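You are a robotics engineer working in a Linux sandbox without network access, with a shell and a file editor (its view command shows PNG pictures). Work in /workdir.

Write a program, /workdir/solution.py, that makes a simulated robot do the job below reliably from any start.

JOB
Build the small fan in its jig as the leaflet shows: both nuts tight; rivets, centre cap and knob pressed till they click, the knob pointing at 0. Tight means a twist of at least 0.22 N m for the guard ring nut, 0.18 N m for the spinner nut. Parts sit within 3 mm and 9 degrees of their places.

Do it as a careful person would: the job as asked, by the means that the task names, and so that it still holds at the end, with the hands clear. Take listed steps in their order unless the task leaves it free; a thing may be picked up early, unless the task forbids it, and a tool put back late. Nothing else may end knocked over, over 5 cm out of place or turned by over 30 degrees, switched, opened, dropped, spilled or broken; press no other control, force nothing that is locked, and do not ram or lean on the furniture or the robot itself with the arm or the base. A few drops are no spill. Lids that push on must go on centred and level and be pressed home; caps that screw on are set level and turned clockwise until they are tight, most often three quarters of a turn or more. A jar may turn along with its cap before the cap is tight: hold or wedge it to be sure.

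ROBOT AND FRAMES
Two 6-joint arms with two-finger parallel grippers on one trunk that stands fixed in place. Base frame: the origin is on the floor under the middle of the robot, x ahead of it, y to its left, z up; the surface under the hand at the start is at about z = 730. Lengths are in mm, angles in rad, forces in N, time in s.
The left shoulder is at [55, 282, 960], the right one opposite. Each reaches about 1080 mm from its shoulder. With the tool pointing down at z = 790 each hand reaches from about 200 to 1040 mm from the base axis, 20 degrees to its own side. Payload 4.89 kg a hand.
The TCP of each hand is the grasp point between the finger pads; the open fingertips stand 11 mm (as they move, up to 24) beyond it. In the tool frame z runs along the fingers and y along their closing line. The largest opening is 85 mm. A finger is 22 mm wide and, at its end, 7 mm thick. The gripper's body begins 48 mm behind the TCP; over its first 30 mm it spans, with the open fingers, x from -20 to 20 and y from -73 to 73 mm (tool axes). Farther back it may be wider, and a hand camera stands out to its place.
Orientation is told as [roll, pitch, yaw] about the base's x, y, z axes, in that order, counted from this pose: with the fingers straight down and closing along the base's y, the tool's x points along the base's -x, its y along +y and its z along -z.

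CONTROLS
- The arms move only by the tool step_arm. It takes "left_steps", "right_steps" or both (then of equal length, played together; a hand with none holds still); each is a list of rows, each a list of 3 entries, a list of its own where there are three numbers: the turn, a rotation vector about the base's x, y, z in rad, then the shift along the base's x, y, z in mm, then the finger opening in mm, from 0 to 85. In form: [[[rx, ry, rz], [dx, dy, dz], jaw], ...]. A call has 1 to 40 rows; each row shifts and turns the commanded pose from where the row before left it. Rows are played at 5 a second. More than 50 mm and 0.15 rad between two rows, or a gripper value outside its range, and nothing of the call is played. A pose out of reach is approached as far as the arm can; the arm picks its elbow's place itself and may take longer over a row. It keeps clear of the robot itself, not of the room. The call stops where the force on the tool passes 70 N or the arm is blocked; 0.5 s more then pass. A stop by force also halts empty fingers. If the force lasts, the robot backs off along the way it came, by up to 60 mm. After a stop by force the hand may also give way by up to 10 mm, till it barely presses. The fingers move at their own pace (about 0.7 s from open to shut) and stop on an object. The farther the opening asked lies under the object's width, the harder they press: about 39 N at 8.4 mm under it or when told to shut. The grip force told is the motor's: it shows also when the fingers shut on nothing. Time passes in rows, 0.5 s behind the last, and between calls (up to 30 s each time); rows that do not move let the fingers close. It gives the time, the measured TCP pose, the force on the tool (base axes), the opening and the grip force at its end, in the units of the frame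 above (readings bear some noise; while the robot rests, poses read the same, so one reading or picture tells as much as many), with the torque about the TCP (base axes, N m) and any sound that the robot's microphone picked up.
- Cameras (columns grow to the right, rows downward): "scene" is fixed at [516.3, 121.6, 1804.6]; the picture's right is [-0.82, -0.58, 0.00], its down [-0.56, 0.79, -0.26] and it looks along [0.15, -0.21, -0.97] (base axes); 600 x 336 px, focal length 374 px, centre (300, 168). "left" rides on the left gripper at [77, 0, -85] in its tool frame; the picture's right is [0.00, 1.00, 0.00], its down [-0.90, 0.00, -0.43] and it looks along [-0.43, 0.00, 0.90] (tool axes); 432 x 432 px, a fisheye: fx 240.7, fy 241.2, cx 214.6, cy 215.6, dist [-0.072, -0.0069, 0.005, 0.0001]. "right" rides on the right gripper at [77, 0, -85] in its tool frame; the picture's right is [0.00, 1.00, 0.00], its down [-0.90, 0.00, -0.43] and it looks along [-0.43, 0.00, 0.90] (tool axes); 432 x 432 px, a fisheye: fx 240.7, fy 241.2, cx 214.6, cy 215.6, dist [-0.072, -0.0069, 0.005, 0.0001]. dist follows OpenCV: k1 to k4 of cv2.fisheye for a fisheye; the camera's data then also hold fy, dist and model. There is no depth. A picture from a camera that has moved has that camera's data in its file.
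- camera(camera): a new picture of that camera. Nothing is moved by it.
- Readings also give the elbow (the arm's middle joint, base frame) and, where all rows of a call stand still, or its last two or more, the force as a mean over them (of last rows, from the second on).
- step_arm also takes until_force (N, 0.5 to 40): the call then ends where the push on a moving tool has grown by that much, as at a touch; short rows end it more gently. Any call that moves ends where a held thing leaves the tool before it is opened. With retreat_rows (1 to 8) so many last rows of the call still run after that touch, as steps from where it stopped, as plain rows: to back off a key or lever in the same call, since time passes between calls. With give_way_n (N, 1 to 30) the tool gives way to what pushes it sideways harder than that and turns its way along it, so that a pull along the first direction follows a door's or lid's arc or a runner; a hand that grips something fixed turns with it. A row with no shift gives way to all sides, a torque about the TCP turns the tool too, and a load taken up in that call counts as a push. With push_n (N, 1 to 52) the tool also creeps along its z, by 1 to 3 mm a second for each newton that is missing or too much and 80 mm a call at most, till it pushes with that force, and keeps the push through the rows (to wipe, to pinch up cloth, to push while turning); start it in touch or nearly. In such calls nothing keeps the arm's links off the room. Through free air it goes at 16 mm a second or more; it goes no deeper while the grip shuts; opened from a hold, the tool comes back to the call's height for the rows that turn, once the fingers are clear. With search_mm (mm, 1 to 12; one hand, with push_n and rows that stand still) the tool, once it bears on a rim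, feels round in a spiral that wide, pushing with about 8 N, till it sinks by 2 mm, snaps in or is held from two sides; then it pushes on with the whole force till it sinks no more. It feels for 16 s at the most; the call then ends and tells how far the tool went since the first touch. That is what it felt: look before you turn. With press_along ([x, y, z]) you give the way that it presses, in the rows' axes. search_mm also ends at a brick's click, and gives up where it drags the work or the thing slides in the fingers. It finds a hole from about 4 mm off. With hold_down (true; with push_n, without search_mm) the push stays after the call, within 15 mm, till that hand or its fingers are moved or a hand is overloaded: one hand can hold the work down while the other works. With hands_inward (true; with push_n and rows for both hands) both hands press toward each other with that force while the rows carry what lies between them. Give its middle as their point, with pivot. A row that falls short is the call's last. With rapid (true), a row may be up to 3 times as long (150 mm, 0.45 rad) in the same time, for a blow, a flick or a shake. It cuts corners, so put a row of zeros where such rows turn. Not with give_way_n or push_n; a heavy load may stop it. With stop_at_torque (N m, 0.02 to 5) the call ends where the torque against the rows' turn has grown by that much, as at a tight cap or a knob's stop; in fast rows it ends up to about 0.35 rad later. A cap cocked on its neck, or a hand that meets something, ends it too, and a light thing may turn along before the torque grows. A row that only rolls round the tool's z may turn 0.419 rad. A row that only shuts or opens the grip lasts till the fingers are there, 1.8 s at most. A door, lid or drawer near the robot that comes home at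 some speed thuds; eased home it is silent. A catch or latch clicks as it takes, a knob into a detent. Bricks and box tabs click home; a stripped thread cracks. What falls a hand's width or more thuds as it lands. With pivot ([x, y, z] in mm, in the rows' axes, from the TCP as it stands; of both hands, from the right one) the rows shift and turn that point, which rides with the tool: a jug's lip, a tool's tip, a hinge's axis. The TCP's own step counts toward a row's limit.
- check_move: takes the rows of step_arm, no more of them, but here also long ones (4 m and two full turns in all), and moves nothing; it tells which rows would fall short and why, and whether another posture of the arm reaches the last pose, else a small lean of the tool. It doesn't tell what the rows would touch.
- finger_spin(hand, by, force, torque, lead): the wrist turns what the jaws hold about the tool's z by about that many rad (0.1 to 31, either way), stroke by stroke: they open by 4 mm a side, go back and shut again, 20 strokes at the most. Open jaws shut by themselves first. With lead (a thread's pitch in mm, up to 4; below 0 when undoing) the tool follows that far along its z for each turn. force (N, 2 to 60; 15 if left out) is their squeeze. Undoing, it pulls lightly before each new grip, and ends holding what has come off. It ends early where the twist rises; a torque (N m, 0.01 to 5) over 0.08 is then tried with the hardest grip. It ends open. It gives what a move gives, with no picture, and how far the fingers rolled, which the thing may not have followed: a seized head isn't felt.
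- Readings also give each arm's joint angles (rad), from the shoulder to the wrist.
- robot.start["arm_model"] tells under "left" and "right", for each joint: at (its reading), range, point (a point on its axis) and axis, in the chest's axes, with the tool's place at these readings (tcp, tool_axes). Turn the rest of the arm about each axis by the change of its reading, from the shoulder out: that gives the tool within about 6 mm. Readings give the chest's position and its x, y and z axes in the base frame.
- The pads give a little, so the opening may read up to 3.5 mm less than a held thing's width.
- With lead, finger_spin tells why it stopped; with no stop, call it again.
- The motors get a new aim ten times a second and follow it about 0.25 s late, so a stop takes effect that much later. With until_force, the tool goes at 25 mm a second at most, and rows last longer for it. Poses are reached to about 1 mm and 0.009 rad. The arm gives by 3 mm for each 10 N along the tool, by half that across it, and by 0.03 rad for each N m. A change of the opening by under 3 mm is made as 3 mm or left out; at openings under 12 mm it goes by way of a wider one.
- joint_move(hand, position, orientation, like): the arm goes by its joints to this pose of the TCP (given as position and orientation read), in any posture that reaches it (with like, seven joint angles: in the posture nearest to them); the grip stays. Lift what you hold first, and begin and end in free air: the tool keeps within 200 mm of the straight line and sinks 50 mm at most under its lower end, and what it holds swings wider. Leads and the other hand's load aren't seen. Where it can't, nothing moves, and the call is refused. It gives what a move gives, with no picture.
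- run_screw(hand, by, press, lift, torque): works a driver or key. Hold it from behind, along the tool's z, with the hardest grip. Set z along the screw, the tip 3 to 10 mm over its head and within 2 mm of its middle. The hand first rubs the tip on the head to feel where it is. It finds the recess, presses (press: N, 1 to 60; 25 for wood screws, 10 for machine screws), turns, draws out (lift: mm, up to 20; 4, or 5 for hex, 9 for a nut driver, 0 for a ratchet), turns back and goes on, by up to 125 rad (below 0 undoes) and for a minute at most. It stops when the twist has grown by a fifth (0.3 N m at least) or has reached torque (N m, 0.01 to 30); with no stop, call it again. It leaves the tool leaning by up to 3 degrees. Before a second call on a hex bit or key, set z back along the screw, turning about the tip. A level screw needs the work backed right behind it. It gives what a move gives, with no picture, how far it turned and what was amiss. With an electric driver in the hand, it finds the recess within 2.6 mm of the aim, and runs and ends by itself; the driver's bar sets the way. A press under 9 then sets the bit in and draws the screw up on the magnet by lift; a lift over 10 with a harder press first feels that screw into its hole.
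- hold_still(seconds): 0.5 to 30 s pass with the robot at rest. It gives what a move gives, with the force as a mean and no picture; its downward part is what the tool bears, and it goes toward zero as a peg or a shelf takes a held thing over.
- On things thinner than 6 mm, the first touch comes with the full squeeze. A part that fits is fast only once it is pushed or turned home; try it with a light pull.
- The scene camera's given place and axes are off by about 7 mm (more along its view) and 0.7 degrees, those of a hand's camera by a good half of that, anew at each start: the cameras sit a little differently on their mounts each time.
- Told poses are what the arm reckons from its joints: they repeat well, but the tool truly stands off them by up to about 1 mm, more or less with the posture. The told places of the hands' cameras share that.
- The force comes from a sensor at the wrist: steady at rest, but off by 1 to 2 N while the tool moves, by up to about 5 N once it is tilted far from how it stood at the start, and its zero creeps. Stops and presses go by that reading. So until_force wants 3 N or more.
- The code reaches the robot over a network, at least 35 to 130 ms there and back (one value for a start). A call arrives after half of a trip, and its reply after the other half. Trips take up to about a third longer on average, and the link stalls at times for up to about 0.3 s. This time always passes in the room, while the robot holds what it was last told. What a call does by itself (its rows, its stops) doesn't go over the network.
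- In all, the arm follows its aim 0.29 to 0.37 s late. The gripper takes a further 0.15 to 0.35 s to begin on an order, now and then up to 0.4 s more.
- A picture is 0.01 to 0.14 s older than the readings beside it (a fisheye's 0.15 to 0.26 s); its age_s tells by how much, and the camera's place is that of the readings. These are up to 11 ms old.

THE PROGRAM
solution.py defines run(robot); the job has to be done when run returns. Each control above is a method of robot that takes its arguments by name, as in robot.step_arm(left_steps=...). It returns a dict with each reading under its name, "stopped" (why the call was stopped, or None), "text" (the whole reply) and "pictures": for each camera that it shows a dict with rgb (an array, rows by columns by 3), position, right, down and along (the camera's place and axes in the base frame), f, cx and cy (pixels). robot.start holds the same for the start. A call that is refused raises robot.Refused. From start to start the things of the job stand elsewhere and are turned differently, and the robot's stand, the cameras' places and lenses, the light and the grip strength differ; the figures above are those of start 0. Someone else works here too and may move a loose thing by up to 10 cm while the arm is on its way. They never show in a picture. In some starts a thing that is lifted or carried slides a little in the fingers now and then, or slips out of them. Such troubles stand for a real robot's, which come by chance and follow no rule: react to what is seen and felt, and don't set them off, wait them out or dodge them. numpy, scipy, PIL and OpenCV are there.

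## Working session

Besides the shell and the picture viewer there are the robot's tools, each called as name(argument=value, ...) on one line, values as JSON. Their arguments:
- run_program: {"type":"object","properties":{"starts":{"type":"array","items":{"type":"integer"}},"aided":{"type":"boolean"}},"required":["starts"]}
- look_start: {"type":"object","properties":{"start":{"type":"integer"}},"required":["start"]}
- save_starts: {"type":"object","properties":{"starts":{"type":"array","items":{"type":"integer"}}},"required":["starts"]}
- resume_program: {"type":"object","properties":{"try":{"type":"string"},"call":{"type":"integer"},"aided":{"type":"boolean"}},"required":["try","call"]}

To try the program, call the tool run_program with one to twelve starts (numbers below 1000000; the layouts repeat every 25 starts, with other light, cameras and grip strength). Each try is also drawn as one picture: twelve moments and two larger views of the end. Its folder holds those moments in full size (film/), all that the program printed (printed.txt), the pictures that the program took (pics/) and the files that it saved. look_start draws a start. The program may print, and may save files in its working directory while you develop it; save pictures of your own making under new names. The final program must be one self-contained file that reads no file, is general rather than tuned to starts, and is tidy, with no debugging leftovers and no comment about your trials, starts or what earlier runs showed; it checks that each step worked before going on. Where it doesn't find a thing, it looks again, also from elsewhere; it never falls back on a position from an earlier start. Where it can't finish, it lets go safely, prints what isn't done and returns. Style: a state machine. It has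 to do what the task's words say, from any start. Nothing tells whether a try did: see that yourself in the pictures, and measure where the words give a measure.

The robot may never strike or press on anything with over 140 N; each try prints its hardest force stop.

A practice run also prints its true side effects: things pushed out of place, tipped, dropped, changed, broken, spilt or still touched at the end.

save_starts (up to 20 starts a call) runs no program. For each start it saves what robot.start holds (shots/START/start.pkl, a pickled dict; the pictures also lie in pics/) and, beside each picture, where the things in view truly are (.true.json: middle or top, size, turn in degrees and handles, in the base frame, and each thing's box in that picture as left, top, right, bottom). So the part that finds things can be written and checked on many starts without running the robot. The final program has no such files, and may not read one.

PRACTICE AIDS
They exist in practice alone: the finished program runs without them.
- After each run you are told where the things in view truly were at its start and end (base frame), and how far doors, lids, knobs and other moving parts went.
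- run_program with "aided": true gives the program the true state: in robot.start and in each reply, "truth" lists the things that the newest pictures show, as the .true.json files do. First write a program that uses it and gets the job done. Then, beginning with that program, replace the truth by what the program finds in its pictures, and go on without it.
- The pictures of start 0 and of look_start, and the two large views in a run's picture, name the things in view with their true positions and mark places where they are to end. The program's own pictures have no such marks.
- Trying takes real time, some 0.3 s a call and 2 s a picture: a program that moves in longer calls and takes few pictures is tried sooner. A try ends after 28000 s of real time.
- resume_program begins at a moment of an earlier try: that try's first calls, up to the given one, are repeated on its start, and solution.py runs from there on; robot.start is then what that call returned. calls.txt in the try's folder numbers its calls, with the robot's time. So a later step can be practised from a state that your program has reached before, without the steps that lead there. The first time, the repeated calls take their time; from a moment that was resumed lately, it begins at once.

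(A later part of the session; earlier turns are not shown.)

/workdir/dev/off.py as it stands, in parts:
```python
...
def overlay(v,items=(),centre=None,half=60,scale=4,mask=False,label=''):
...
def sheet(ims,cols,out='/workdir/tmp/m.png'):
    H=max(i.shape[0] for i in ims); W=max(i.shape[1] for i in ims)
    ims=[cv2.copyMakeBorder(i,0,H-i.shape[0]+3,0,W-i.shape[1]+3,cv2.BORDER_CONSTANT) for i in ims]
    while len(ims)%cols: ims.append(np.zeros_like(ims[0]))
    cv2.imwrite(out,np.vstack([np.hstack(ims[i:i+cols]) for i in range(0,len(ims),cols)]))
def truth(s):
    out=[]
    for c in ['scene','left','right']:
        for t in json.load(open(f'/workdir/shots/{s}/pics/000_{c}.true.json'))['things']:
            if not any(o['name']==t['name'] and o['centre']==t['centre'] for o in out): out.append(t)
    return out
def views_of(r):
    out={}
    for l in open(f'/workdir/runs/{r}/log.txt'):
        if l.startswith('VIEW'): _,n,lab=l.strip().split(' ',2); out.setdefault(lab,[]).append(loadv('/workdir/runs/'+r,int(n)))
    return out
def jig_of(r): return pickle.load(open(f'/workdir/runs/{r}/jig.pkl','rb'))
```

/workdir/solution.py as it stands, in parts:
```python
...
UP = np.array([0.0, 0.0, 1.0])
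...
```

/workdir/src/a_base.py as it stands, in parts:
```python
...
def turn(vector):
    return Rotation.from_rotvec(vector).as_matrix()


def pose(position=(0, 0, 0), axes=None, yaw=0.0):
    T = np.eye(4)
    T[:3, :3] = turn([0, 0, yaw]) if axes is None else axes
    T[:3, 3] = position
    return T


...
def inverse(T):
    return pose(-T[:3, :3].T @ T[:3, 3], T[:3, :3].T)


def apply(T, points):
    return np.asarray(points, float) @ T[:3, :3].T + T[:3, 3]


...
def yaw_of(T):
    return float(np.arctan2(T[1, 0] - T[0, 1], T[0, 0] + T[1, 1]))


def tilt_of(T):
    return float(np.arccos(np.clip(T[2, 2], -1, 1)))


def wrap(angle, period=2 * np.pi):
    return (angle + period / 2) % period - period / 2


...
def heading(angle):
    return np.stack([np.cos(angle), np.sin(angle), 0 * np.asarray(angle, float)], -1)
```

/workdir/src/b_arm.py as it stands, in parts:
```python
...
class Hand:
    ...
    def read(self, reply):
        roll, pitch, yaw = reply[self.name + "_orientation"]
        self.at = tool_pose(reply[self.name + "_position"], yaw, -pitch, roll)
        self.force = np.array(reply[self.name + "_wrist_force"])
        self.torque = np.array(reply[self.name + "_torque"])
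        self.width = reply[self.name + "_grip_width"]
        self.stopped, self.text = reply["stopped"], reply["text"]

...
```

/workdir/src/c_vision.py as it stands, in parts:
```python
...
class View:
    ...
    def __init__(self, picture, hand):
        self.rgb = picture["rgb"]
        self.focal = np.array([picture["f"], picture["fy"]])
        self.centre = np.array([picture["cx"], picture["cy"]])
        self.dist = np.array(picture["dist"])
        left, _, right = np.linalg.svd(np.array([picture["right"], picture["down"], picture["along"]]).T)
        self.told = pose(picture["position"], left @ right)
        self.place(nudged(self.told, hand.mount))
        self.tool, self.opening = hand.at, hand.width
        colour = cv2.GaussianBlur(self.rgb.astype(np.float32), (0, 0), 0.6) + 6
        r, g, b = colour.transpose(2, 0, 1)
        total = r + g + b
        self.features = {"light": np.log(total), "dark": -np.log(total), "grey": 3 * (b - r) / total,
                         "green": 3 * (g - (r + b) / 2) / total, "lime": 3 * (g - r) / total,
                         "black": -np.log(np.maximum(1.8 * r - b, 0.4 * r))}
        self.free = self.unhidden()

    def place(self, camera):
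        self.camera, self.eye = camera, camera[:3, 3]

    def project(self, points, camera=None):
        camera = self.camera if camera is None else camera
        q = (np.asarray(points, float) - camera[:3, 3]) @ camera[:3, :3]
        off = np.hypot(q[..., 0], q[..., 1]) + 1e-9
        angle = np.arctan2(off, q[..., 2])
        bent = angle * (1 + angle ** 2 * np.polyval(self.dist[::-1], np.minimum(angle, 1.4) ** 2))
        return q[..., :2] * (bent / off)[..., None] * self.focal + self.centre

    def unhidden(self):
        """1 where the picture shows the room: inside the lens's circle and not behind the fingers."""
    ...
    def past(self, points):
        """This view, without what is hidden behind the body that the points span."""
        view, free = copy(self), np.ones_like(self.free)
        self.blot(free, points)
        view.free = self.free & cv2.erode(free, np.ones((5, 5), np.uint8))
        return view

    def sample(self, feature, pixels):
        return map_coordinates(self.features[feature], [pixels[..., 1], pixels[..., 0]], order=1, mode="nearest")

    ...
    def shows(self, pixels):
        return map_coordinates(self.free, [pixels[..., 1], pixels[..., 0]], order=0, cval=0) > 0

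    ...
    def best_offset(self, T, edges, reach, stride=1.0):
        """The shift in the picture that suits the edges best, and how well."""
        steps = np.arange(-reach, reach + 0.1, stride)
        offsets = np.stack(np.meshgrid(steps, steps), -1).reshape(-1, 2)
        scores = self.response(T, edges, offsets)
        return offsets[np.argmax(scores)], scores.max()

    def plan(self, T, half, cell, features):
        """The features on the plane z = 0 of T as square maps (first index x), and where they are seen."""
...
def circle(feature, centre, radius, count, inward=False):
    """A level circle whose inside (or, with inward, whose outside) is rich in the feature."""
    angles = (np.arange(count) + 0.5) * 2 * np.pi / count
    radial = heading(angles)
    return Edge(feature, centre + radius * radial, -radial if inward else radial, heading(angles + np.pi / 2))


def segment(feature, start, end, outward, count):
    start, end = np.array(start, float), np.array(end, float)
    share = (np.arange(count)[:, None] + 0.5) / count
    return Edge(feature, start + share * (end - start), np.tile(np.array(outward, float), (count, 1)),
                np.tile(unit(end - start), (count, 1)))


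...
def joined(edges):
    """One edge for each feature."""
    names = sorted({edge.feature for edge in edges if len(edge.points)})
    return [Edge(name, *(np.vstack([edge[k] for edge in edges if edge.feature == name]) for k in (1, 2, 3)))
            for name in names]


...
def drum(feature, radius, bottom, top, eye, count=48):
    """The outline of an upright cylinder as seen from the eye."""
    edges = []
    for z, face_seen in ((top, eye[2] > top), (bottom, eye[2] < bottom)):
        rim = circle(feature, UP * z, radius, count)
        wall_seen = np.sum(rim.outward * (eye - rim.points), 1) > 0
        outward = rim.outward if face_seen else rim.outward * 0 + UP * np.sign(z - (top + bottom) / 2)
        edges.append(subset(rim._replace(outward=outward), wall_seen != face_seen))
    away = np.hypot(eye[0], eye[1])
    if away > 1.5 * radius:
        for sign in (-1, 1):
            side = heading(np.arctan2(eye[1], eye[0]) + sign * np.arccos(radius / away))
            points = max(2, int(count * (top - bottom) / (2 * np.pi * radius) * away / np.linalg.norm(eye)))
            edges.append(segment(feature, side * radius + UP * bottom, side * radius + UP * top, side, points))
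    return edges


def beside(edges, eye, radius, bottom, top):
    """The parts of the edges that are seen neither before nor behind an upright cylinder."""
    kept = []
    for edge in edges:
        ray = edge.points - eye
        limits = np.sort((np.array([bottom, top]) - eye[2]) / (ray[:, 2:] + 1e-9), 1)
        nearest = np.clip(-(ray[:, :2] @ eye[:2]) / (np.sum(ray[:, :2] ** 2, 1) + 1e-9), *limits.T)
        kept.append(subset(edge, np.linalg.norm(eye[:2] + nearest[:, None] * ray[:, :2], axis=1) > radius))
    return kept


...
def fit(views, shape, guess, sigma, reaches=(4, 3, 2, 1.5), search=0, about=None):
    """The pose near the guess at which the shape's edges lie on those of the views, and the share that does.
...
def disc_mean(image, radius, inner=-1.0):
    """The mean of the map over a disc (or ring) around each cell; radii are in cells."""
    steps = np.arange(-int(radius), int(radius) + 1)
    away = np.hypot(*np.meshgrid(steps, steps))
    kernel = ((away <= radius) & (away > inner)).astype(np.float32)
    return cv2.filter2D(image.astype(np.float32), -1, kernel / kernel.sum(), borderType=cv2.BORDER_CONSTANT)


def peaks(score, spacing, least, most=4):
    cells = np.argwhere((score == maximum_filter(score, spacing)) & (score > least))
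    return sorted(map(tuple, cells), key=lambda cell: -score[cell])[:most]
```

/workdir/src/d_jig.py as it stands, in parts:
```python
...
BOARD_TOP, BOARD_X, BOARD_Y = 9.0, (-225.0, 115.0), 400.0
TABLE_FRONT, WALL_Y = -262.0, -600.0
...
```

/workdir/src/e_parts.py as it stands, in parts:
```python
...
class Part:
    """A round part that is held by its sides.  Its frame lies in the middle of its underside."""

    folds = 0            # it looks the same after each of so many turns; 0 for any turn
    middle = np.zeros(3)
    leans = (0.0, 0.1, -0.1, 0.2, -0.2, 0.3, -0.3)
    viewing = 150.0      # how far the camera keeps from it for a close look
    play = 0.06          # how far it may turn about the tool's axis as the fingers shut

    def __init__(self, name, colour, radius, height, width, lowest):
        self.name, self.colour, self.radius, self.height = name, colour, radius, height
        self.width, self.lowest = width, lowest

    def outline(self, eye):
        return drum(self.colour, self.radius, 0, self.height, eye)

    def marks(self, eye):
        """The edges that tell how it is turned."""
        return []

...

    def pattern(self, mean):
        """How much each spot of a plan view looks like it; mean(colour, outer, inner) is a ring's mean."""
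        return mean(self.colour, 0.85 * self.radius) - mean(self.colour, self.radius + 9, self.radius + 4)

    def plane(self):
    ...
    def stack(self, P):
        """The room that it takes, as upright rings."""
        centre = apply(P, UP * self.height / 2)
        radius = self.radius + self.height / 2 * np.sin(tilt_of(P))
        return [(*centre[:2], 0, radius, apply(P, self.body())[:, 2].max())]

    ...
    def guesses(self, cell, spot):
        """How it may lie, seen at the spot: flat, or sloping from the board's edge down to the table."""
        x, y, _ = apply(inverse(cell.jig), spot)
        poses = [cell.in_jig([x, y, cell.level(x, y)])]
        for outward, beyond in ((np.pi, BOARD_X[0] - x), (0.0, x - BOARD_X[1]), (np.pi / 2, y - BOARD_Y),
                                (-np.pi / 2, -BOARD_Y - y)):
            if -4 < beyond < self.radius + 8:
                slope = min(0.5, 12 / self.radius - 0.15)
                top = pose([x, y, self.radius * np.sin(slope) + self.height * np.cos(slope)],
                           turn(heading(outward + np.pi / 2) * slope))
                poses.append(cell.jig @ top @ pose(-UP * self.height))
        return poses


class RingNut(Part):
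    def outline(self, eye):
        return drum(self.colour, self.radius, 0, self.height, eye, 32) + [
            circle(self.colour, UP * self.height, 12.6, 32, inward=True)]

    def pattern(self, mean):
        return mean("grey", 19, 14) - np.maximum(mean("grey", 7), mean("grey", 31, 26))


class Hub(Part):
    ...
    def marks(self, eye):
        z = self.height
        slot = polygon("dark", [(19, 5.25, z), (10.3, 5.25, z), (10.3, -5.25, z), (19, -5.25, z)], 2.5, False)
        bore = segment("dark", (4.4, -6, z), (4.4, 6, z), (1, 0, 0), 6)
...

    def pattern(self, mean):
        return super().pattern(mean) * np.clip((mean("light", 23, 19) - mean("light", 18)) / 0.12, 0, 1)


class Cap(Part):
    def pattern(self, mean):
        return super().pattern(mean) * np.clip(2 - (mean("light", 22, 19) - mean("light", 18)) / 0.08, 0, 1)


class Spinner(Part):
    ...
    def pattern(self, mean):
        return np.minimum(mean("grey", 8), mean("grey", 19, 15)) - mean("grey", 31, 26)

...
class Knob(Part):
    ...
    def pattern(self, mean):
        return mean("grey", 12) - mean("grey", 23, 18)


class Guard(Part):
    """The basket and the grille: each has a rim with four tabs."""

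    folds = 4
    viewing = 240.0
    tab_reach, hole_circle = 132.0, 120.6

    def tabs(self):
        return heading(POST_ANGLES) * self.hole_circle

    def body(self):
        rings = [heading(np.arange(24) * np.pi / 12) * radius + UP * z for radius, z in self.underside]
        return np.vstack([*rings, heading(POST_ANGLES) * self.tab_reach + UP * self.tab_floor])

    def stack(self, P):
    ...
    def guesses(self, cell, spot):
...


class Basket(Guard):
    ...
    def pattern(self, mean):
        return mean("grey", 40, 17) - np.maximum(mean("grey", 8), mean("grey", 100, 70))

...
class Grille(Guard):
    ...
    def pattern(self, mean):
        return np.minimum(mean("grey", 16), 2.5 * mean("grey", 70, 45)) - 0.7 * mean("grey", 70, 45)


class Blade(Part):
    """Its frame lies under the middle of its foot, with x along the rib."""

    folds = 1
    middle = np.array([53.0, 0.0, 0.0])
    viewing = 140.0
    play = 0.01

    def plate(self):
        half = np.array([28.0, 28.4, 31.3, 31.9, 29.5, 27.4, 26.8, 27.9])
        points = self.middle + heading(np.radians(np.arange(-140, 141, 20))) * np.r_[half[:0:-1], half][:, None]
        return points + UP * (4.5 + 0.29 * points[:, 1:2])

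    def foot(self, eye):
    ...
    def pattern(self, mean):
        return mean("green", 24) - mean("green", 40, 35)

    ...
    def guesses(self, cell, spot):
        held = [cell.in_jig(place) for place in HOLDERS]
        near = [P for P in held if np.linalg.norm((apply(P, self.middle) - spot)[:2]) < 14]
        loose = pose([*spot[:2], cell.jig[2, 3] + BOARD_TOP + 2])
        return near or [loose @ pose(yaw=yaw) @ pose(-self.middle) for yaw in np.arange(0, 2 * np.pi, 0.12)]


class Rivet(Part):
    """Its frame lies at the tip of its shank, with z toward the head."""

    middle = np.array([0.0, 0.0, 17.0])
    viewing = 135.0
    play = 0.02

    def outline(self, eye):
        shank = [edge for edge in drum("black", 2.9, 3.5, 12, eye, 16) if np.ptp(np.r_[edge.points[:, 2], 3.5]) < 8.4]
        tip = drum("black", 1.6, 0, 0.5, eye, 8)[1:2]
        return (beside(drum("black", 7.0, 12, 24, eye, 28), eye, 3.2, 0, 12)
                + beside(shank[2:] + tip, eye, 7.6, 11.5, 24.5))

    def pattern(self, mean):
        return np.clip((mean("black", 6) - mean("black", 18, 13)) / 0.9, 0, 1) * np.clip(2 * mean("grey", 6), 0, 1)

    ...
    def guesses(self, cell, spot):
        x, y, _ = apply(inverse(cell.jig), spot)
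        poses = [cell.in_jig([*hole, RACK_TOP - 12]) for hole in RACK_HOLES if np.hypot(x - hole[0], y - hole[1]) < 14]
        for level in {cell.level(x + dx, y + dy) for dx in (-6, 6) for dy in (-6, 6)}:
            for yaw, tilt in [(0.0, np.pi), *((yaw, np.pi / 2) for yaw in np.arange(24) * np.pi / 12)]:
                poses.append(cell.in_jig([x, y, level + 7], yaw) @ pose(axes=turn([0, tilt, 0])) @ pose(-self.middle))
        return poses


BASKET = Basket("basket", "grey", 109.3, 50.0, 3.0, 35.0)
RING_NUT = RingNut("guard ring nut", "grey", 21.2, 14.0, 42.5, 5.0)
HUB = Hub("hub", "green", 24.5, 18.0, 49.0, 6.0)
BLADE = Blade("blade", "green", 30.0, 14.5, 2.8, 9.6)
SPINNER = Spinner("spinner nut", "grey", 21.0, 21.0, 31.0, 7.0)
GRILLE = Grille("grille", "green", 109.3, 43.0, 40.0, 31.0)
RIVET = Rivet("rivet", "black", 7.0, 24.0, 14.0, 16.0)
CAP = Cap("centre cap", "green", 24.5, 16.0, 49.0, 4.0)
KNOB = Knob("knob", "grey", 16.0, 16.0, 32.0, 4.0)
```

```bash
cd /workdir; python3 - <<'P'
import re
s=open('src/c_vision.py').read()
s=s.replace('''        self.free = self.unhidden()

''','''        self.free = self.unhidden()
        wood = (self.free > 0) & (self.features["lime"] < -0.1)
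        for name, low, high in (("grey", 0.12, 0.36), ("green", 0.1, 0.3)):
            over = self.features[name] - (np.median(self.features[name][wood]) if wood.any() else 0.0)
            self.features[name + "ness"] = np.clip((over - low) / (high - low), 0, 1)

''',1)
s=s.replace('''def peaks(score, spacing, least, most=4):
    cells = np.argwhere((score == maximum_filter(score, spacing)) & (score > least))
    return sorted(map(tuple, cells), key=lambda cell: -score[cell])[:most]
''','''def peaks(score, spacing, least, most=4):
    """The highest cells of the map, no two of them nearer than the spacing."""
    score, found = cv2.GaussianBlur(score.astype(np.float32), (0, 0), 1.0), []
    while len(found) < most and score.max() > least:
        found.append(np.unravel_index(np.argmax(score), score.shape))
        cv2.circle(score, (int(found[-1][1]), int(found[-1][0])), int(spacing), 0.0, -1)
    return found
''')
open('src/c_vision.py','w').write(s)
s=open('src/e_parts.py').read()
s=s.replace('''        """How much each spot of a plan view looks like it; mean(colour, outer, inner) is a ring's mean."""
        return mean(self.colour, 0.85 * self.radius) - mean(self.colour, self.radius + 9, self.radius + 4)
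''','''        """How much a spot looks like it; mean(feature, inner, outer, z) is that of a ring around the spot."""
        return mean("greenness", 0, 21, self.height) - mean("greenness", 29, 34, self.height / 2)
''')
s=s.replace('''        return mean("grey", 19, 14) - np.maximum(mean("grey", 7), mean("grey", 31, 26))''',
'''        return mean("greyness", 14, 19, 14) - np.maximum(mean("greyness", 0, 5, 7), mean("greyness", 27, 32, 7))''')
s=s.replace('''        return super().pattern(mean) * np.clip((mean("light", 23, 19) - mean("light", 18)) / 0.12, 0, 1)''',
'''        return super().pattern(mean) * np.clip((mean("light", 20, 23, 18) - mean("light", 0, 18, 18)) / 0.1, 0, 1)''')
s=s.replace('''        return super().pattern(mean) * np.clip(2 - (mean("light", 22, 19) - mean("light", 18)) / 0.08, 0, 1)''',
'''        holes = mean("light", 19, 22, 16) - mean("light", 0, 18, 16)
        return super().pattern(mean) * np.clip(2 - holes / 0.05, 0, 1)''')
s=s.replace('''        return np.minimum(mean("grey", 8), mean("grey", 19, 15)) - mean("grey", 31, 26)''',
'''        whiteness = np.clip(2 + (mean("light", 0, 13, 21) - mean("light", 27, 32, 3)) / 0.2, 0, 1)
        solid = np.minimum(mean("greyness", 0, 8, 14), mean("greyness", 15, 19, 3))
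        return whiteness * solid - mean("greyness", 27, 32, 3)''')
s=s.replace('''        return mean("grey", 12) - mean("grey", 23, 18)''',
'''        return mean("greyness", 0, 12, 16) - mean("greyness", 19, 24, 8)''')
s=s.replace('''        return mean("grey", 40, 17) - np.maximum(mean("grey", 8), mean("grey", 100, 70))''',
'''        return mean("greyness", 17, 40, 3) - np.maximum(mean("greyness", 0, 8, 2), mean("greyness", 70, 100, 15))''')
s=s.replace('''        return np.minimum(mean("grey", 16), 2.5 * mean("grey", 70, 45)) - 0.7 * mean("grey", 70, 45)
''','''        return 1.5 * (mean("greenness", 104, 110, 6) - mean("greenness", 115, 121, 6))

    def plane(self):
        return 6.0
''')
s=s.replace('''        return mean("green", 24) - mean("green", 40, 35)''','''        return mean("greenness", 0, 24, 5) - mean("greenness", 35, 40, 5)''')
s=s.replace('''        return np.clip((mean("black", 6) - mean("black", 18, 13)) / 0.9, 0, 1) * np.clip(2 * mean("grey", 6), 0, 1)''',
'''        darker = np.clip((mean("black", 0, 5, 17) - mean("black", 13, 18, 17)) / 0.8, 0, 1)
        return darker * np.clip(2 * mean("greyness", 0, 5, 17), 0, 1)''')
open('src/e_parts.py','w').write(s)
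P
cat > src/f_find.py <<'P'


# ---------------------------------------------------------------- finding the parts

Found = namedtuple("Found", "part pose trust")


def spots(cell, view, part):
    """The places in the view that look like the part, best first."""
    size, reach = (1.5 if part is RIVET else 2.0 if part.radius < 50 else 3.0), min(part.radius, 40.0)
    names = ("greyness", "greenness", "light", "black")
    centre = [*(view.eye + view.camera[:3, 2] * 120)[:2], cell.jig[2, 3] + BOARD_TOP + part.plane()]
    maps, seen, points = view.plan(pose(centre), min(330.0, 1.15 * (view.eye[2] - centre[2])), size, names)
    x, y, _ = np.moveaxis(apply(inverse(cell.jig), points), -1, 0)

    def mean(name, inner, outer, _):
        ring = outer / size, inner / size - (inner == 0)
        known = seen & ((x > TABLE_FRONT) | (inner < reach))
        return disc_mean(maps[names.index(name)] * known, *ring) / np.maximum(disc_mean(known, *ring), 0.2)

    in_sight = disc_mean(seen, part.radius / size) > (0.5 if isinstance(part, Guard) else 0.85)
    score = part.pattern(mean) * in_sight * (x > TABLE_FRONT - 12) * (x < 170) * (np.abs(y) < -WALL_Y - 10)
    return [points[k] for k in peaks(score, 1.5 * reach / size, 0.25, 8 if part is RIVET else 4)]


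def likeness(view, part, P):
    """How well the colours in and around the part, at that pose, are those of its pattern."""
    def mean(name, inner, outer, z):
        radii = np.sqrt(np.linspace(inner ** 2, outer ** 2, 7)[1::2])
        ring = (radii[:, None, None] * heading(np.arange(30) * np.pi / 15)).reshape(-1, 3)
        centre = part.middle * [1, 1, 0] + UP * z
        points = apply(P, centre) + ring if part is RIVET else apply(P, centre + ring)
        pixels = view.project(points)
        seen = view.shows(pixels)
        return view.sample(name, pixels[seen]).mean() if seen.any() else 0.0

    return float(np.clip(part.pattern(mean) / 0.55, 0, 1))


def locate(views, part, guesses, search):
    """The part's pose that the views bear out best, starting from the guesses."""
    def promise(P):
        return sum(view.best_offset(P, joined(part.outline(apply(inverse(P), view.eye))), search, 2.0)[1]
                   for view in views)

    loose = [8, 8, 8, 0.2, 0.2, 0.3] if len(views) > 1 else [8, 8, 1.5, 0.04, 0.04, 0.1]
    if isinstance(part, Guard):
        loose = np.multiply(loose, [2, 2, 1, 0.2, 0.2, 1])
    best = Found(part, guesses[0], 0.0)
    for guess in sorted(guesses, key=promise, reverse=True)[:3]:
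        about = pose(apply(guess, part.middle))
        P, share = fit(views, part.outline, guess, loose, (5, 4, 3, 2, 1.5), search, about)
        if part.marks(views[0].eye):
            P = max((P @ pose(yaw=yaw) for yaw in np.arange(0, 2 * np.pi / part.folds, min(0.07, 2.5 / part.radius))),
                    key=lambda T: sum(view.best_offset(T, joined(part.marks(view.eye)), 0)[1] for view in views))
            P, share = fit(views, part.shape, P, loose, (3, 2, 1.5))
        trust = share * np.mean([likeness(view, part, P) for view in views])
        best = max(best, Found(part, P, trust), key=lambda found: found.trust)
    return best


def centre_of(found):
    return apply(found.pose, found.part.middle)


def distinct(candidates, least):
    """The most trusted of the candidates, such that no two take the same room."""
    kept = []
    for found in sorted(candidates, key=lambda found: -found.trust):
        if found.trust > least and all(
                np.linalg.norm((centre_of(found) - centre_of(other))[:2]) > 0.7 * (found.part.radius + other.part.radius)
                for other in kept):
            kept.append(found)
    return kept


def things_in(cell, view, parts):
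    """The parts of these kinds that lie loose in the view."""
    view = cell.beside_fan(view)
    return distinct([locate([view], part, part.guesses(cell, spot), 6)
                     for part in parts for spot in spots(cell, view, part)], 0.3)
P
cat > tmp/tf.py <<'P'
exec(open('/workdir/dev/off.py').read())
import time
NAMES={'white guard basket':BASKET,'guard ring nut':RING_NUT,'rotor hub':HUB,'rotor blade':BLADE,'spinner nut':SPINNER,'green-rimmed grille':GRILLE,'push rivet':RIVET,'centre cap':CAP,'dial knob':KNOB}
SH={BASKET:'B',RING_NUT:'N',HUB:'H',BLADE:'b',SPINNER:'S',GRILLE:'G',RIVET:'r',CAP:'C',KNOB:'K'}
class C:
    def __init__(s,J): s.jig=J
    def in_jig(s,p,yaw=0.): return s.jig@pose(p,yaw=yaw)
    def level(s,x,y): return BOARD_TOP*(BOARD_X[0]<x<BOARD_X[1] and abs(y)<BOARD_Y)
    def beside_fan(s,v):
        r=heading(np.arange(12)*np.pi/6)
        for pts in (np.vstack([r*43+[-168,0,z] for z in (9,46)]+[r*22+[-60,0,50]]), np.vstack([r*46+[0,0,z] for z in (9,84)]+[[0,0,130]])): v=v.past(apply(s.jig,pts))
        return v
def ctr(part,P): return apply(P,[38,0,4] if part is BLADE else UP*part.height/2)
if __name__=='__main__':
  for s in map(int,sys.argv[1:]):
    r='018_start%d'%s; V=views_of(r); c=C(jig_of(r)); TR=truth(s%25); t0=time.time()
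    for v in V['over']+V.get('rack',[]):
        out=[]; F=things_in(c,v,NAMES.values())
        for nm,part in NAMES.items():
            tr=[t for t in TR if t['name']==nm]; hit=set()
            for f in F:
                if f.part is not part: continue
                d=[np.linalg.norm(ctr(part,f.pose)[:2]-t['centre'][:2]) for t in tr]
                if min(d)<8: hit.add(int(np.argmin(d))); out.append('%s%.0f/%.0f'%(SH[part],100*f.trust,min(d)))
                else: out.append('FALSE-%s%.0f@%s'%(SH[part],100*f.trust,apply(inverse(c.jig),centre_of(f))[:2].round().astype(int).tolist()))
            for k,t in enumerate(tr):
                px=v.project(np.array(t['centre'],float))
                if k not in hit and np.hypot(*(px-215))<150 and c.beside_fan(v).shows(px[None]+np.array([[0,0],[14,14],[-14,14]])).all(): out.append('MISS-'+SH[part])
        print(s,v.n,' '.join(out))
    print('time',round(time.time()-t0))
P
(python3 tmp/tf.py 34 36 28 > tmp/o1 & python3 tmp/tf.py 48 39 44 > tmp/o2; wait; cat tmp/o1 tmp/o2)
```

```text
34 26 N75/1 H93/0 b86/2 S100/0 FALSE-S36@[-51, 476] C81/1 K74/1
34 28 B88/1 H90/1 S76/1 FALSE-r62@[-71, 110] FALSE-r56@[-25, 601] FALSE-r50@[-47, 603] FALSE-r50@[-85, 136] FALSE-r46@[-95, 132] C96/1 K81/1
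34 55 b96/2 b93/1 b92/2 S70/1 G80/1 r97/1 r92/0 r90/2 r77/1 FALSE-r77@[-94, 132] FALSE-r59@[-98, 111]
34 57 b87/1 b86/1 b82/1 G84/1 r100/2 r100/0 r94/4 r84/4
34 67 b88/1 b86/1 r100/3 r100/4 r81/1 r77/1
time 10
36 26 H84/0 b93/1 S83/2 FALSE-S55@[-74, 469] FALSE-r82@[-46, -129] FALSE-r65@[-61, -101] C100/1 K70/3
36 28 B82/1 H90/2 S90/2 FALSE-r54@[-47, 605] FALSE-r48@[-58, 604] C100/1 K89/0
36 55 N84/1 b100/1 b96/1 b95/1 FALSE-b55@[-227, 152] G76/1 r97/1 r91/2 r89/1 r88/1
36 57 N73/1 b92/1 b84/1 b82/1 G82/1 r100/2 r100/1 r83/1 r81/1
36 67 b97/1 b80/1 r100/4 r100/1 r71/1 r68/0
time 10
28 26 N93/0 H93/0 b89/2 S100/0 FALSE-r45@[-234, 162] FALSE-r33@[-271, 508] C96/1 K74/2
28 28 B87/1 MISS-N H91/1 S100/1 FALSE-r68@[-175, 98] FALSE-r52@[-49, 606] FALSE-r47@[-165, 98] FALSE-r45@[-174, 130] C100/0 K91/1
28 55 H84/1 b92/2 b87/2 b86/3 r97/1 r91/1 FALSE-r89@[-149, -389] r66/3 FALSE-r57@[-173, 129] FALSE-r50@[-165, 97]
28 57 b89/2 b88/2 b80/1 G74/1 r100/1 r100/2 r85/1 FALSE-r68@[77, -409] r66/1
28 67 b82/1 b76/2 r100/4 r100/1 r79/1 r79/2 r42/7
time 10
48 26 B72/2 N68/2 H85/1 b89/5 S100/1 C96/1 K71/1
48 28 B83/2 N54/3 H92/3 S100/1 FALSE-S53@[-68, 161] FALSE-r52@[-50, 605] FALSE-r42@[-26, 601] FALSE-r33@[-211, 104] C100/0 K71/1
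48 55 N44/1 b92/1 b87/1 b84/1 r94/1 r92/1 r76/6 FALSE-r49@[-211, 69]
48 57 b88/0 b84/1 b76/1 G72/2 r100/1 r100/3 r85/1 r84/6 FALSE-r35@[122, -357]
48 67 b87/1 b79/0 r100/5 r97/1 r73/2
time 10
39 26 B82/1 N78/1 H84/0 b93/3 S96/1 FALSE-r31@[-271, 505] C100/2 K60/4 FALSE-K48@[-69, 340]
39 28 B88/1 N54/2 H84/2 S100/1 FALSE-r60@[-25, 601] FALSE-r52@[-49, 605] C100/1 K88/1
39 55 N51/3 H84/3 b91/2 b91/2 b86/2 G74/1 r97/1 r97/1 FALSE-r89@[-149, -389] FALSE-r56@[-198, -415] MISS-r
39 57 b92/1 b83/2 b83/1 G83/1 r100/2 r100/0 r100/1 r72/2
39 67 b82/1 b80/1 r100/4 r100/2 r100/4 FALSE-r57@[-198, -407] MISS-r
time 9
44 26 B78/2 N81/1 MISS-H b88/3 S95/1 FALSE-S42@[-66, 385] FALSE-r84@[-179, 189] FALSE-r66@[-180, 162] FALSE-r65@[68, -146] FALSE-r44@[-153, 174] C100/2 K73/2
44 28 B83/2 H90/3 S100/1 FALSE-r67@[-182, 87] FALSE-r60@[-27, 601] FALSE-r55@[-51, 604] FALSE-r45@[-165, 114] FALSE-r40@[-179, 114] C100/1 K87/2
44 55 N56/3 b91/1 b84/1 b84/2 FALSE-r89@[-148, -390] r86/1 r78/3 MISS-r
44 57 b84/1 b84/1 b79/1 G60/2 r100/1 r100/3 r100/3 r76/1
44 67 b79/1 b75/1 FALSE-b33@[-68, -283] r100/4 r100/2 r94/0 r75/1
time 9
```

```bash
cd /workdir; cat > tmp/tp.py <<'P'
src=open('/workdir/tmp/tf.py').read().split("if __name__")[0]; exec(src)
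ims=[]; only=sys.argv[1].split(',')
for s in map(int,sys.argv[2:]):
    r='018_start%d'%s; V=views_of(r); c=C(jig_of(r)); TR=truth(s%25); out=[]
    for nm,vs in V.items():
        if nm not in NAMES or (only!=['all'] and SH[NAMES[nm]] not in only): continue
        part=NAMES[nm]
        for k in range(0,len(vs),2):
            pair=vs[k:k+2]; mid=(pair[0].eye+pair[1].eye)/2+pair[0].camera[:3,2]*part.viewing
            t=min([t for t in TR if t['name']==nm],key=lambda t:np.linalg.norm(t['centre']-mid))
            sp=np.array(t['centre'],float)+[3,-2,0]
            if part is BLADE: sp+=[15,0,0]
            f=locate(pair,part,part.guesses(c,sp),10); P=f.pose
            d=ctr(part,P)-t['centre']; ty=np.degrees(wrap(yaw_of(P)-np.radians(t['yaw']+90),2*np.pi/max(part.folds,1))) if part.folds else 0
            out.append('%s%.0f d%s t%.0f/%d y%.0f'%(SH[part],100*f.trust,d.round(1).tolist(),np.degrees(tilt_of(P)),t['tilt'],ty))
            h={BASKET:125,GRILLE:130,BLADE:90,RIVET:30}.get(part,50)
            if only!=['all']: ims+=[overlay(v,[(part.shape,P)],centre=ctr(part,P),half=h,scale=140/h,label=str(s)) for v in pair]
    print(s,' | '.join(out))
if ims: sheet(ims,6)
P
(python3 tmp/tp.py all 34 36 28 > tmp/o1 & python3 tmp/tp.py all 48 39 44 > tmp/o2; wait; cat tmp/o1 tmp/o2)
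```

```text
34 B69 d[-0.2, 0.7, 0.5] t0/0 y-0 | C92 d[0.8, 0.9, -0.4] t17/16 y0 | K78 d[0.8, 0.5, -0.6] t29/28 y-5 | S89 d[-1.3, 0.6, -1.3] t9/0 y0 | H83 d[-0.2, 0.8, 1.5] t2/0 y-0 | N72 d[0.1, 0.5, 1.7] t4/0 y0 | G85 d[-0.4, 0.5, 0.4] t0/0 y0 | b86 d[-1.1, 1.2, 0.6] t4/0 y-91 | r84 d[0.6, 0.9, 0.9] t89/91 y0 | r82 d[-0.1, 1.9, 1.8] t102/91 y0
36 B65 d[-0.1, 0.4, 0.6] t0/0 y-0 | C96 d[-0.0, 0.8, -1.5] t3/0 y0 | K63 d[0.2, -0.2, -1.9] t6/0 y-3 | S92 d[3.0, -0.3, -0.3] t3/22 y0 | H81 d[-0.3, 0.2, 0.6] t1/0 y0 | N58 d[0.2, -0.3, -0.5] t3/0 y0 | G86 d[-0.8, 0.7, -0.1] t0/0 y-0 | b85 d[-1.4, 0.6, 0.4] t4/0 y-91 | r84 d[-0.4, -0.2, -0.0] t90/91 y0 | r33 d[-0.9, -3.6, -8.0] t96/111 y0
28 B71 d[0.1, 0.8, -0.1] t0/0 y0 | C88 d[0.3, 0.8, -1.5] t6/0 y0 | K66 d[0.1, 0.7, -1.2] t3/0 y0 | S99 d[-1.0, 0.4, -0.9] t8/0 y0 | H84 d[-0.5, 0.5, 1.0] t11/15 y1 | N76 d[0.5, 0.6, 0.5] t2/0 y0 | G73 d[-0.5, 1.1, 1.1] t1/0 y-0 | b82 d[-0.6, 1.7, 0.2] t4/0 y-91 | r80 d[-0.7, 1.3, 0.0] t89/91 y0 | r69 d[1.3, 2.1, 1.4] t98/91 y0
48 B68 d[-0.5, -0.7, -0.1] t0/0 y-0 | C91 d[-0.5, -0.2, -0.9] t9/0 y0 | K66 d[-0.1, -0.8, -1.4] t5/0 y3 | S93 d[-1.5, -0.1, -0.3] t6/0 y0 | H84 d[-0.4, -0.2, 0.5] t1/0 y0 | N62 d[-0.6, -0.0, 0.6] t0/0 y0 | G71 d[-0.5, -0.9, 0.6] t1/0 y-0 | b78 d[-0.9, -0.2, 0.3] t3/0 y-92 | r91 d[-0.4, -0.2, -1.5] t93/91 y0 | r76 d[0.9, 0.1, -2.3] t95/113 y0
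39 B70 d[-0.6, 0.4, -0.2] t0/0 y1 | C88 d[0.1, 0.6, -2.6] t6/0 y0 | K61 d[0.1, 0.4, -2.1] t3/0 y-3 | S98 d[-1.6, 0.5, -1.0] t8/0 y0 | H74 d[-0.1, 0.5, 0.6] t2/0 y-0 | N71 d[-0.1, 0.7, 0.6] t3/0 y0 | G84 d[-0.5, 0.4, -0.3] t0/0 y0 | b79 d[-1.1, 1.3, -0.4] t4/0 y-91
44 B72 d[-0.7, -0.1, -0.2] t0/0 y-0 | C98 d[-0.6, 0.2, -1.6] t8/0 y0 | K62 d[-0.1, 0.9, -2.1] t9/0 y-2 | S100 d[-2.2, -0.1, -0.9] t9/0 y0 | H89 d[-0.5, 0.1, 0.8] t2/0 y-0 | N65 d[-0.3, 0.0, -0.4] t2/0 y0 | G65 d[-0.2, -0.3, 0.4] t3/4 y-1 | b82 d[-0.7, 0.8, -0.6] t4/0 y-91 | r71 d[-0.4, 0.9, -0.1] t94/91 y0
```

```bash
cd /workdir; python3 tmp/tp.py r 34 36 28 48 44
```

```text
34 r84 d[0.6, 0.9, 0.9] t89/91 y0 | r82 d[-0.1, 1.9, 1.8] t102/91 y0
36 r84 d[-0.4, -0.2, -0.0] t90/91 y0 | r33 d[-0.9, -3.6, -8.0] t96/111 y0
28 r80 d[-0.7, 1.3, 0.0] t89/91 y0 | r69 d[1.3, 2.1, 1.4] t98/91 y0
48 r91 d[-0.4, -0.2, -1.5] t93/91 y0 | r76 d[0.9, 0.1, -2.3] t95/113 y0
44 r71 d[-0.4, 0.9, -0.1] t94/91 y0
```

View /workdir/tmp/m.png

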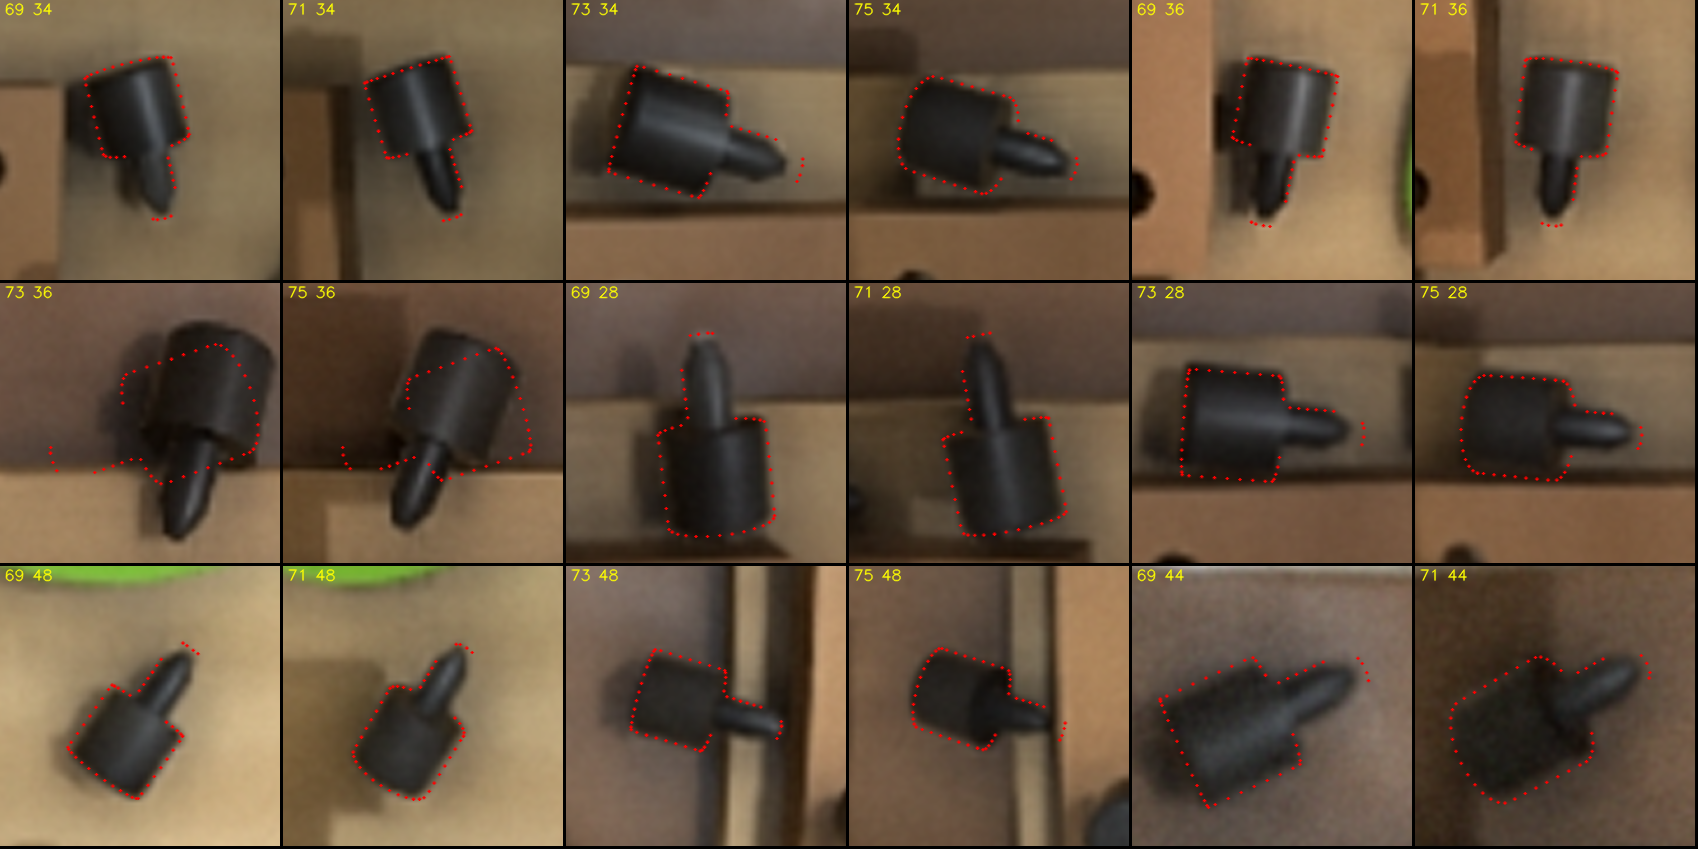

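```bash
cd /workdir; python3 - <<'P'
s=open('src/c_vision.py').read()
old=s[s.index("    away = np.hypot(eye[0], eye[1])\n    if away > 1.5 * radius:"):s.index("def beside(")]
new='''    return edges + flanks(feature, (radius, bottom), (radius, top), eye, 2 * np.pi * radius / count)


def flanks(feature, lower, upper, eye, spacing):
    """The two sides of a steep cone between two rings (radius, height), as seen from the eye."""
    away = np.hypot(eye[0], eye[1])
    if away < 1.5 * upper[0]:
        return []
    count = max(2, int((upper[1] - lower[1]) / spacing * away / np.linalg.norm(eye)))
    sides = [heading(np.arctan2(eye[1], eye[0]) + sign * np.arccos(upper[0] / away)) for sign in (-1, 1)]
    return [segment(feature, side * lower[0] + UP * lower[1], side * upper[0] + UP * upper[1], side, count)
            for side in sides]


'''
s=s.replace(old,new)
open('src/c_vision.py','w').write(s)
s=open('src/e_parts.py').read()
old=s[s.index("        shank = [edge for edge in drum("):s.index("    def pattern(self, mean):\n        darker")]
new='''        shank = (flanks("black", (2.8, 4.5), (2.8, 12), eye, 1.1) + flanks("black", (1.5, 1.2), (2.8, 4.5), eye, 1.1)
                 + drum("black", 1.3, 0.9, 1.2, eye, 8)[1:2])
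        return beside(drum("black", 7.0, 12, 24, eye, 28), eye, 3.2, 0, 12) + beside(shank, eye, 7.6, 11.5, 24.5)

'''
s=s.replace(old,new)
old=s[s.index("        poses = [cell.in_jig([x, y, cell.level(x, y)])]\n"):s.index("class RingNut")]
new='''        poses = [cell.in_jig([x, y, level]) for level in cell.levels(x, y, 3.0)]
        for outward, beyond in ((np.pi, BOARD_X[0] - x), (0.0, x - BOARD_X[1]), (np.pi / 2, y - BOARD_Y),
                                (-np.pi / 2, -BOARD_Y - y)):
            if -2 < beyond < self.radius + 2:
                slope = 0.4
                for _ in range(6):
                    overhang = self.radius + (beyond - self.height / 2 * np.sin(slope)) / np.cos(slope)
                    slope = np.arcsin(min(0.7, BOARD_TOP / overhang))
                middle = pose([x, y, self.radius * np.sin(slope) + self.height / 2 * np.cos(slope)],
                              turn(heading(outward + np.pi / 2) * slope))
                poses.append(cell.jig @ middle @ pose(-self.middle))
        return poses


'''
s=s.replace(old,new)
s=s.replace('''    middle = np.zeros(3)
    leans''','''    leans''')
s=s.replace('''        self.width, self.lowest = width, lowest
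''','''        self.width, self.lowest = width, lowest
        self.middle = UP * height / 2 + self.offset
''')
s=s.replace('''    viewing = 150.0      #''','''    offset = np.zeros(3)  # from half its height to the middle of its bulk
    give = (8, 8, 1.0, 0.025, 0.025, 0.3)  # how far it may lie from a guess
    viewing = 150.0      #''')
s=s.replace("    middle = np.array([53.0, 0.0, 0.0])\n","    offset = np.array([53.0, 0.0, -2.5])\n")
s=s.replace("points = self.middle + heading(","points = [53, 0, 0] + heading(")
s=s.replace("    middle = np.array([0.0, 0.0, 17.0])\n","    offset = UP * 5.0\n    give = (8, 8, 1.0, 0.08, 0.08, 0.3)\n")
s=s.replace("    viewing = 240.0\n","    viewing = 240.0\n    give = (16, 16, 3, 0.03, 0.03, 0.3)\n")
s=s.replace("loose = pose([*spot[:2], cell.jig[2, 3] + BOARD_TOP + 2])","loose = pose([*spot[:2], cell.jig[2, 3] + BOARD_TOP + 6.5])")
old=s[s.index("        for level in {cell.level(x + dx"):s.index("BASKET = ")]
new='''        for level in cell.levels(x, y, 8.0):
            lies = [(0.0, np.pi)] + [(yaw, tilt) for yaw in np.arange(24) * np.pi / 12 for tilt in (1.59, 1.95)]
            poses += [cell.in_jig([x, y, level + 7 + 5 * np.sin(2 * tilt) ** 2], yaw) @ pose(axes=turn([0, tilt, 0]))
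                      @ pose(-self.middle) for yaw, tilt in lies]
        return poses


'''
s=s.replace(old,new)
s=s.replace("centre = apply(P, UP * self.height / 2)\n","centre = apply(P, self.middle)\n")
open('src/e_parts.py','w').write(s)
s=open('src/f_find.py').read()
old=s[s.index("    loose = [8, 8, 8"):s.index("    best = Found(")]
s=s.replace(old,"")
s=s.replace("guess, loose, (5","guess, part.give, (5").replace("P, loose, (3, 2, 1.5))","P, part.give, (3, 2, 1.5), about=pose(apply(P, part.middle)))")
open('src/f_find.py','w').write(s)
s=open('tmp/tf.py').read()
s=s.replace("    def beside_fan","    def levels(s,x,y,m): return sorted({s.level(x+a,y+b) for a in (-m,m) for b in (-m,m)})\n    def beside_fan")
open('tmp/tf.py','w').write(s)
P
sed -i 's/sp=np.array(t\[.centre.\],float)+\[3,-2,0\]/sp=np.array(t["centre"],float)+[1.5,-2,0]/' tmp/tp.py
(python3 tmp/tp.py all 34 36 28 > tmp/o1 & python3 tmp/tp.py all 48 39 44 > tmp/o2; wait; cat tmp/o1 tmp/o2) | sed 's/ y-\?0\b//g; s/, /,/g'
```

```text
34 B68 d[-0.2,0.6,0.5] t0/0 | C66 d[0.7,0.8,-1.3] t1/16 | K79 d[0.8,0.5,-0.5] t30/28 y-3 | S88 d[-0.2,0.2,0.5] t1/0 | H83 d[-0.2,0.8,1.4] t1/0 | N70 d[-0.1,0.4,1.3] t1/0 | G85 d[-0.4,0.5,0.4] t0/0 | b87 d[-1.1,1.1,0.5] t4/0 y-91 | r92 d[0.7,1.0,1.0] t96/91 | r84 d[-0.0,1.9,1.3] t101/91
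36 B65 d[-0.1,0.4,0.6] t0/0 | C95 d[-0.1,0.8,-0.9] t1/0 | K60 d[0.3,0.4,-2.2] t1/0 y-1 | S84 d[3.9,-0.2,-2.7] t2/22 | H83 d[-0.3,0.2,0.6] t1/0 | N59 d[0.2,-0.1,0.0] t1/0 | G86 d[-0.8,0.7,-0.1] t0/0 | b86 d[-1.4,0.5,0.4] t3/0 y-91 | r93 d[-0.4,-0.1,-0.1] t90/91 | r73 d[-0.2,0.3,0.9] t117/111
28 B71 d[0.1,0.8,-0.1] t0/0 | C87 d[0.5,0.7,-1.6] t1/0 | K68 d[0.1,0.6,-1.4] t2/0 | S91 d[-0.2,0.3,-0.4] t2/0 | H83 d[-0.4,0.5,1.1] t13/15 y1 | N78 d[0.4,0.6,0.4] t1/0 | G73 d[-0.5,1.1,1.1] t1/0 | b82 d[-0.5,1.7,0.1] t3/0 y-91 | r89 d[-0.7,1.3,0.1] t91/91 | r72 d[1.0,2.0,1.2] t97/91
48 B69 d[-0.4,-0.6,-0.1] t0/0 | C88 d[-0.5,-0.0,-1.2] t2/0 | K66 d[-0.5,-0.8,-1.4] t1/0 y2 | S87 d[-0.8,-0.3,-0.0] t1/0 | H84 d[-0.5,-0.2,0.5] t1/0 | N59 d[-0.7,-0.0,0.5] t0/0 | G70 d[-0.5,-0.9,0.6] t1/0 y-1 | b79 d[-0.9,-0.2,0.2] t3/0 y-92 | r100 d[-0.5,-0.3,-1.1] t93/91 | r83 d[0.5,0.2,-0.3] t113/113
39 B70 d[-0.6,0.4,-0.2] t0/0 y1 | C88 d[0.0,0.5,-2.3] t1/0 | K61 d[0.1,0.8,-2.4] t2/0 y-2 | S90 d[-0.8,0.3,-0.4] t2/0 | H75 d[-0.2,0.5,0.6] t2/0 y-1 | N75 d[-0.1,0.5,0.3] t1/0 | G84 d[-0.5,0.4,-0.3] t0/0 | b79 d[-1.0,1.2,-0.5] t3/0 y-91
44 B72 d[-0.7,-0.1,-0.2] t0/0 | C96 d[-0.6,0.4,-1.7] t2/0 | K60 d[-0.7,0.5,-1.4] t1/0 | S87 d[-1.2,-0.0,-0.4] t2/0 | H91 d[-0.5,0.1,0.8] t2/0 | N76 d[-0.2,-0.1,-0.0] t1/0 | G66 d[-0.2,-0.3,0.4] t3/4 y-1 | b79 d[-0.7,0.7,-0.5] t3/0 y-91 | r80 d[-0.5,0.8,-0.1] t94/91
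```

```bash
cd /workdir; python3 tmp/tp.py C,K,S 34 36 39 >/dev/null; python3 - <<'P'
src=open('/workdir/tmp/tf.py').read().split("if __name__")[0]; exec(src)
for s,nm in ((34,'centre cap'),(36,'spinner nut'),(34,'dial knob'),(28,'rotor hub')):
    r='018_start%d'%s; V=views_of(r); c=C(jig_of(r)); t=[t for t in truth(s%25) if t['name']==nm][0]; part=NAMES[nm]
    print(s,nm,apply(inverse(c.jig),t['centre']),t['tilt'],t['foot_top_z'])
    for g in part.guesses(c,np.array(t['centre'],float)):
        f=locate(V[nm],part,[g],8); print('   guess tilt %.0f z %.1f -> trust %.2f tilt %.0f'%(np.degrees(tilt_of(g)),ctr(part,g)[2],f.trust,np.degrees(tilt_of(f.pose))),ctr(part,f.pose)-t['centre'])
P
```

```text
34 centre cap [-214.92  397.58   13.53] 16 [728.0, 760.0]
   guess tilt 0 z 738.5 -> trust 0.60 tilt 3 [ 0.71  0.8  -3.57]
   guess tilt 0 z 747.5 -> trust 0.70 tilt 1 [ 0.8   0.73 -1.52]
36 spinner nut [-231.87  243.52   17.06] 22 [727.0, 768.0]
   guess tilt 0 z 740.4 -> trust 0.83 tilt 2 [ 3.82 -0.23 -2.55]
   guess tilt 22 z 747.5 -> trust 0.74 tilt 19 [ 0.27 -0.49  0.28]
34 dial knob [-231.85  277.57   13.53] 28 [728.0, 761.0]
   guess tilt 0 z 738.5 -> trust 0.47 tilt 5 [-0.27  0.35 -1.83]
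   guess tilt 27 z 744.9 -> trust 0.78 tilt 28 [ 0.8   0.46 -0.67]
28 rotor hub [-237.23  130.32   15.1 ] 15 [729.0, 761.0]
   guess tilt 0 z 738.9 -> trust 0.81 tilt 9 [-0.76  0.45  0.86]
   guess tilt 15 z 744.9 -> trust 0.84 tilt 13 [-0.42  0.48  1.06]
```

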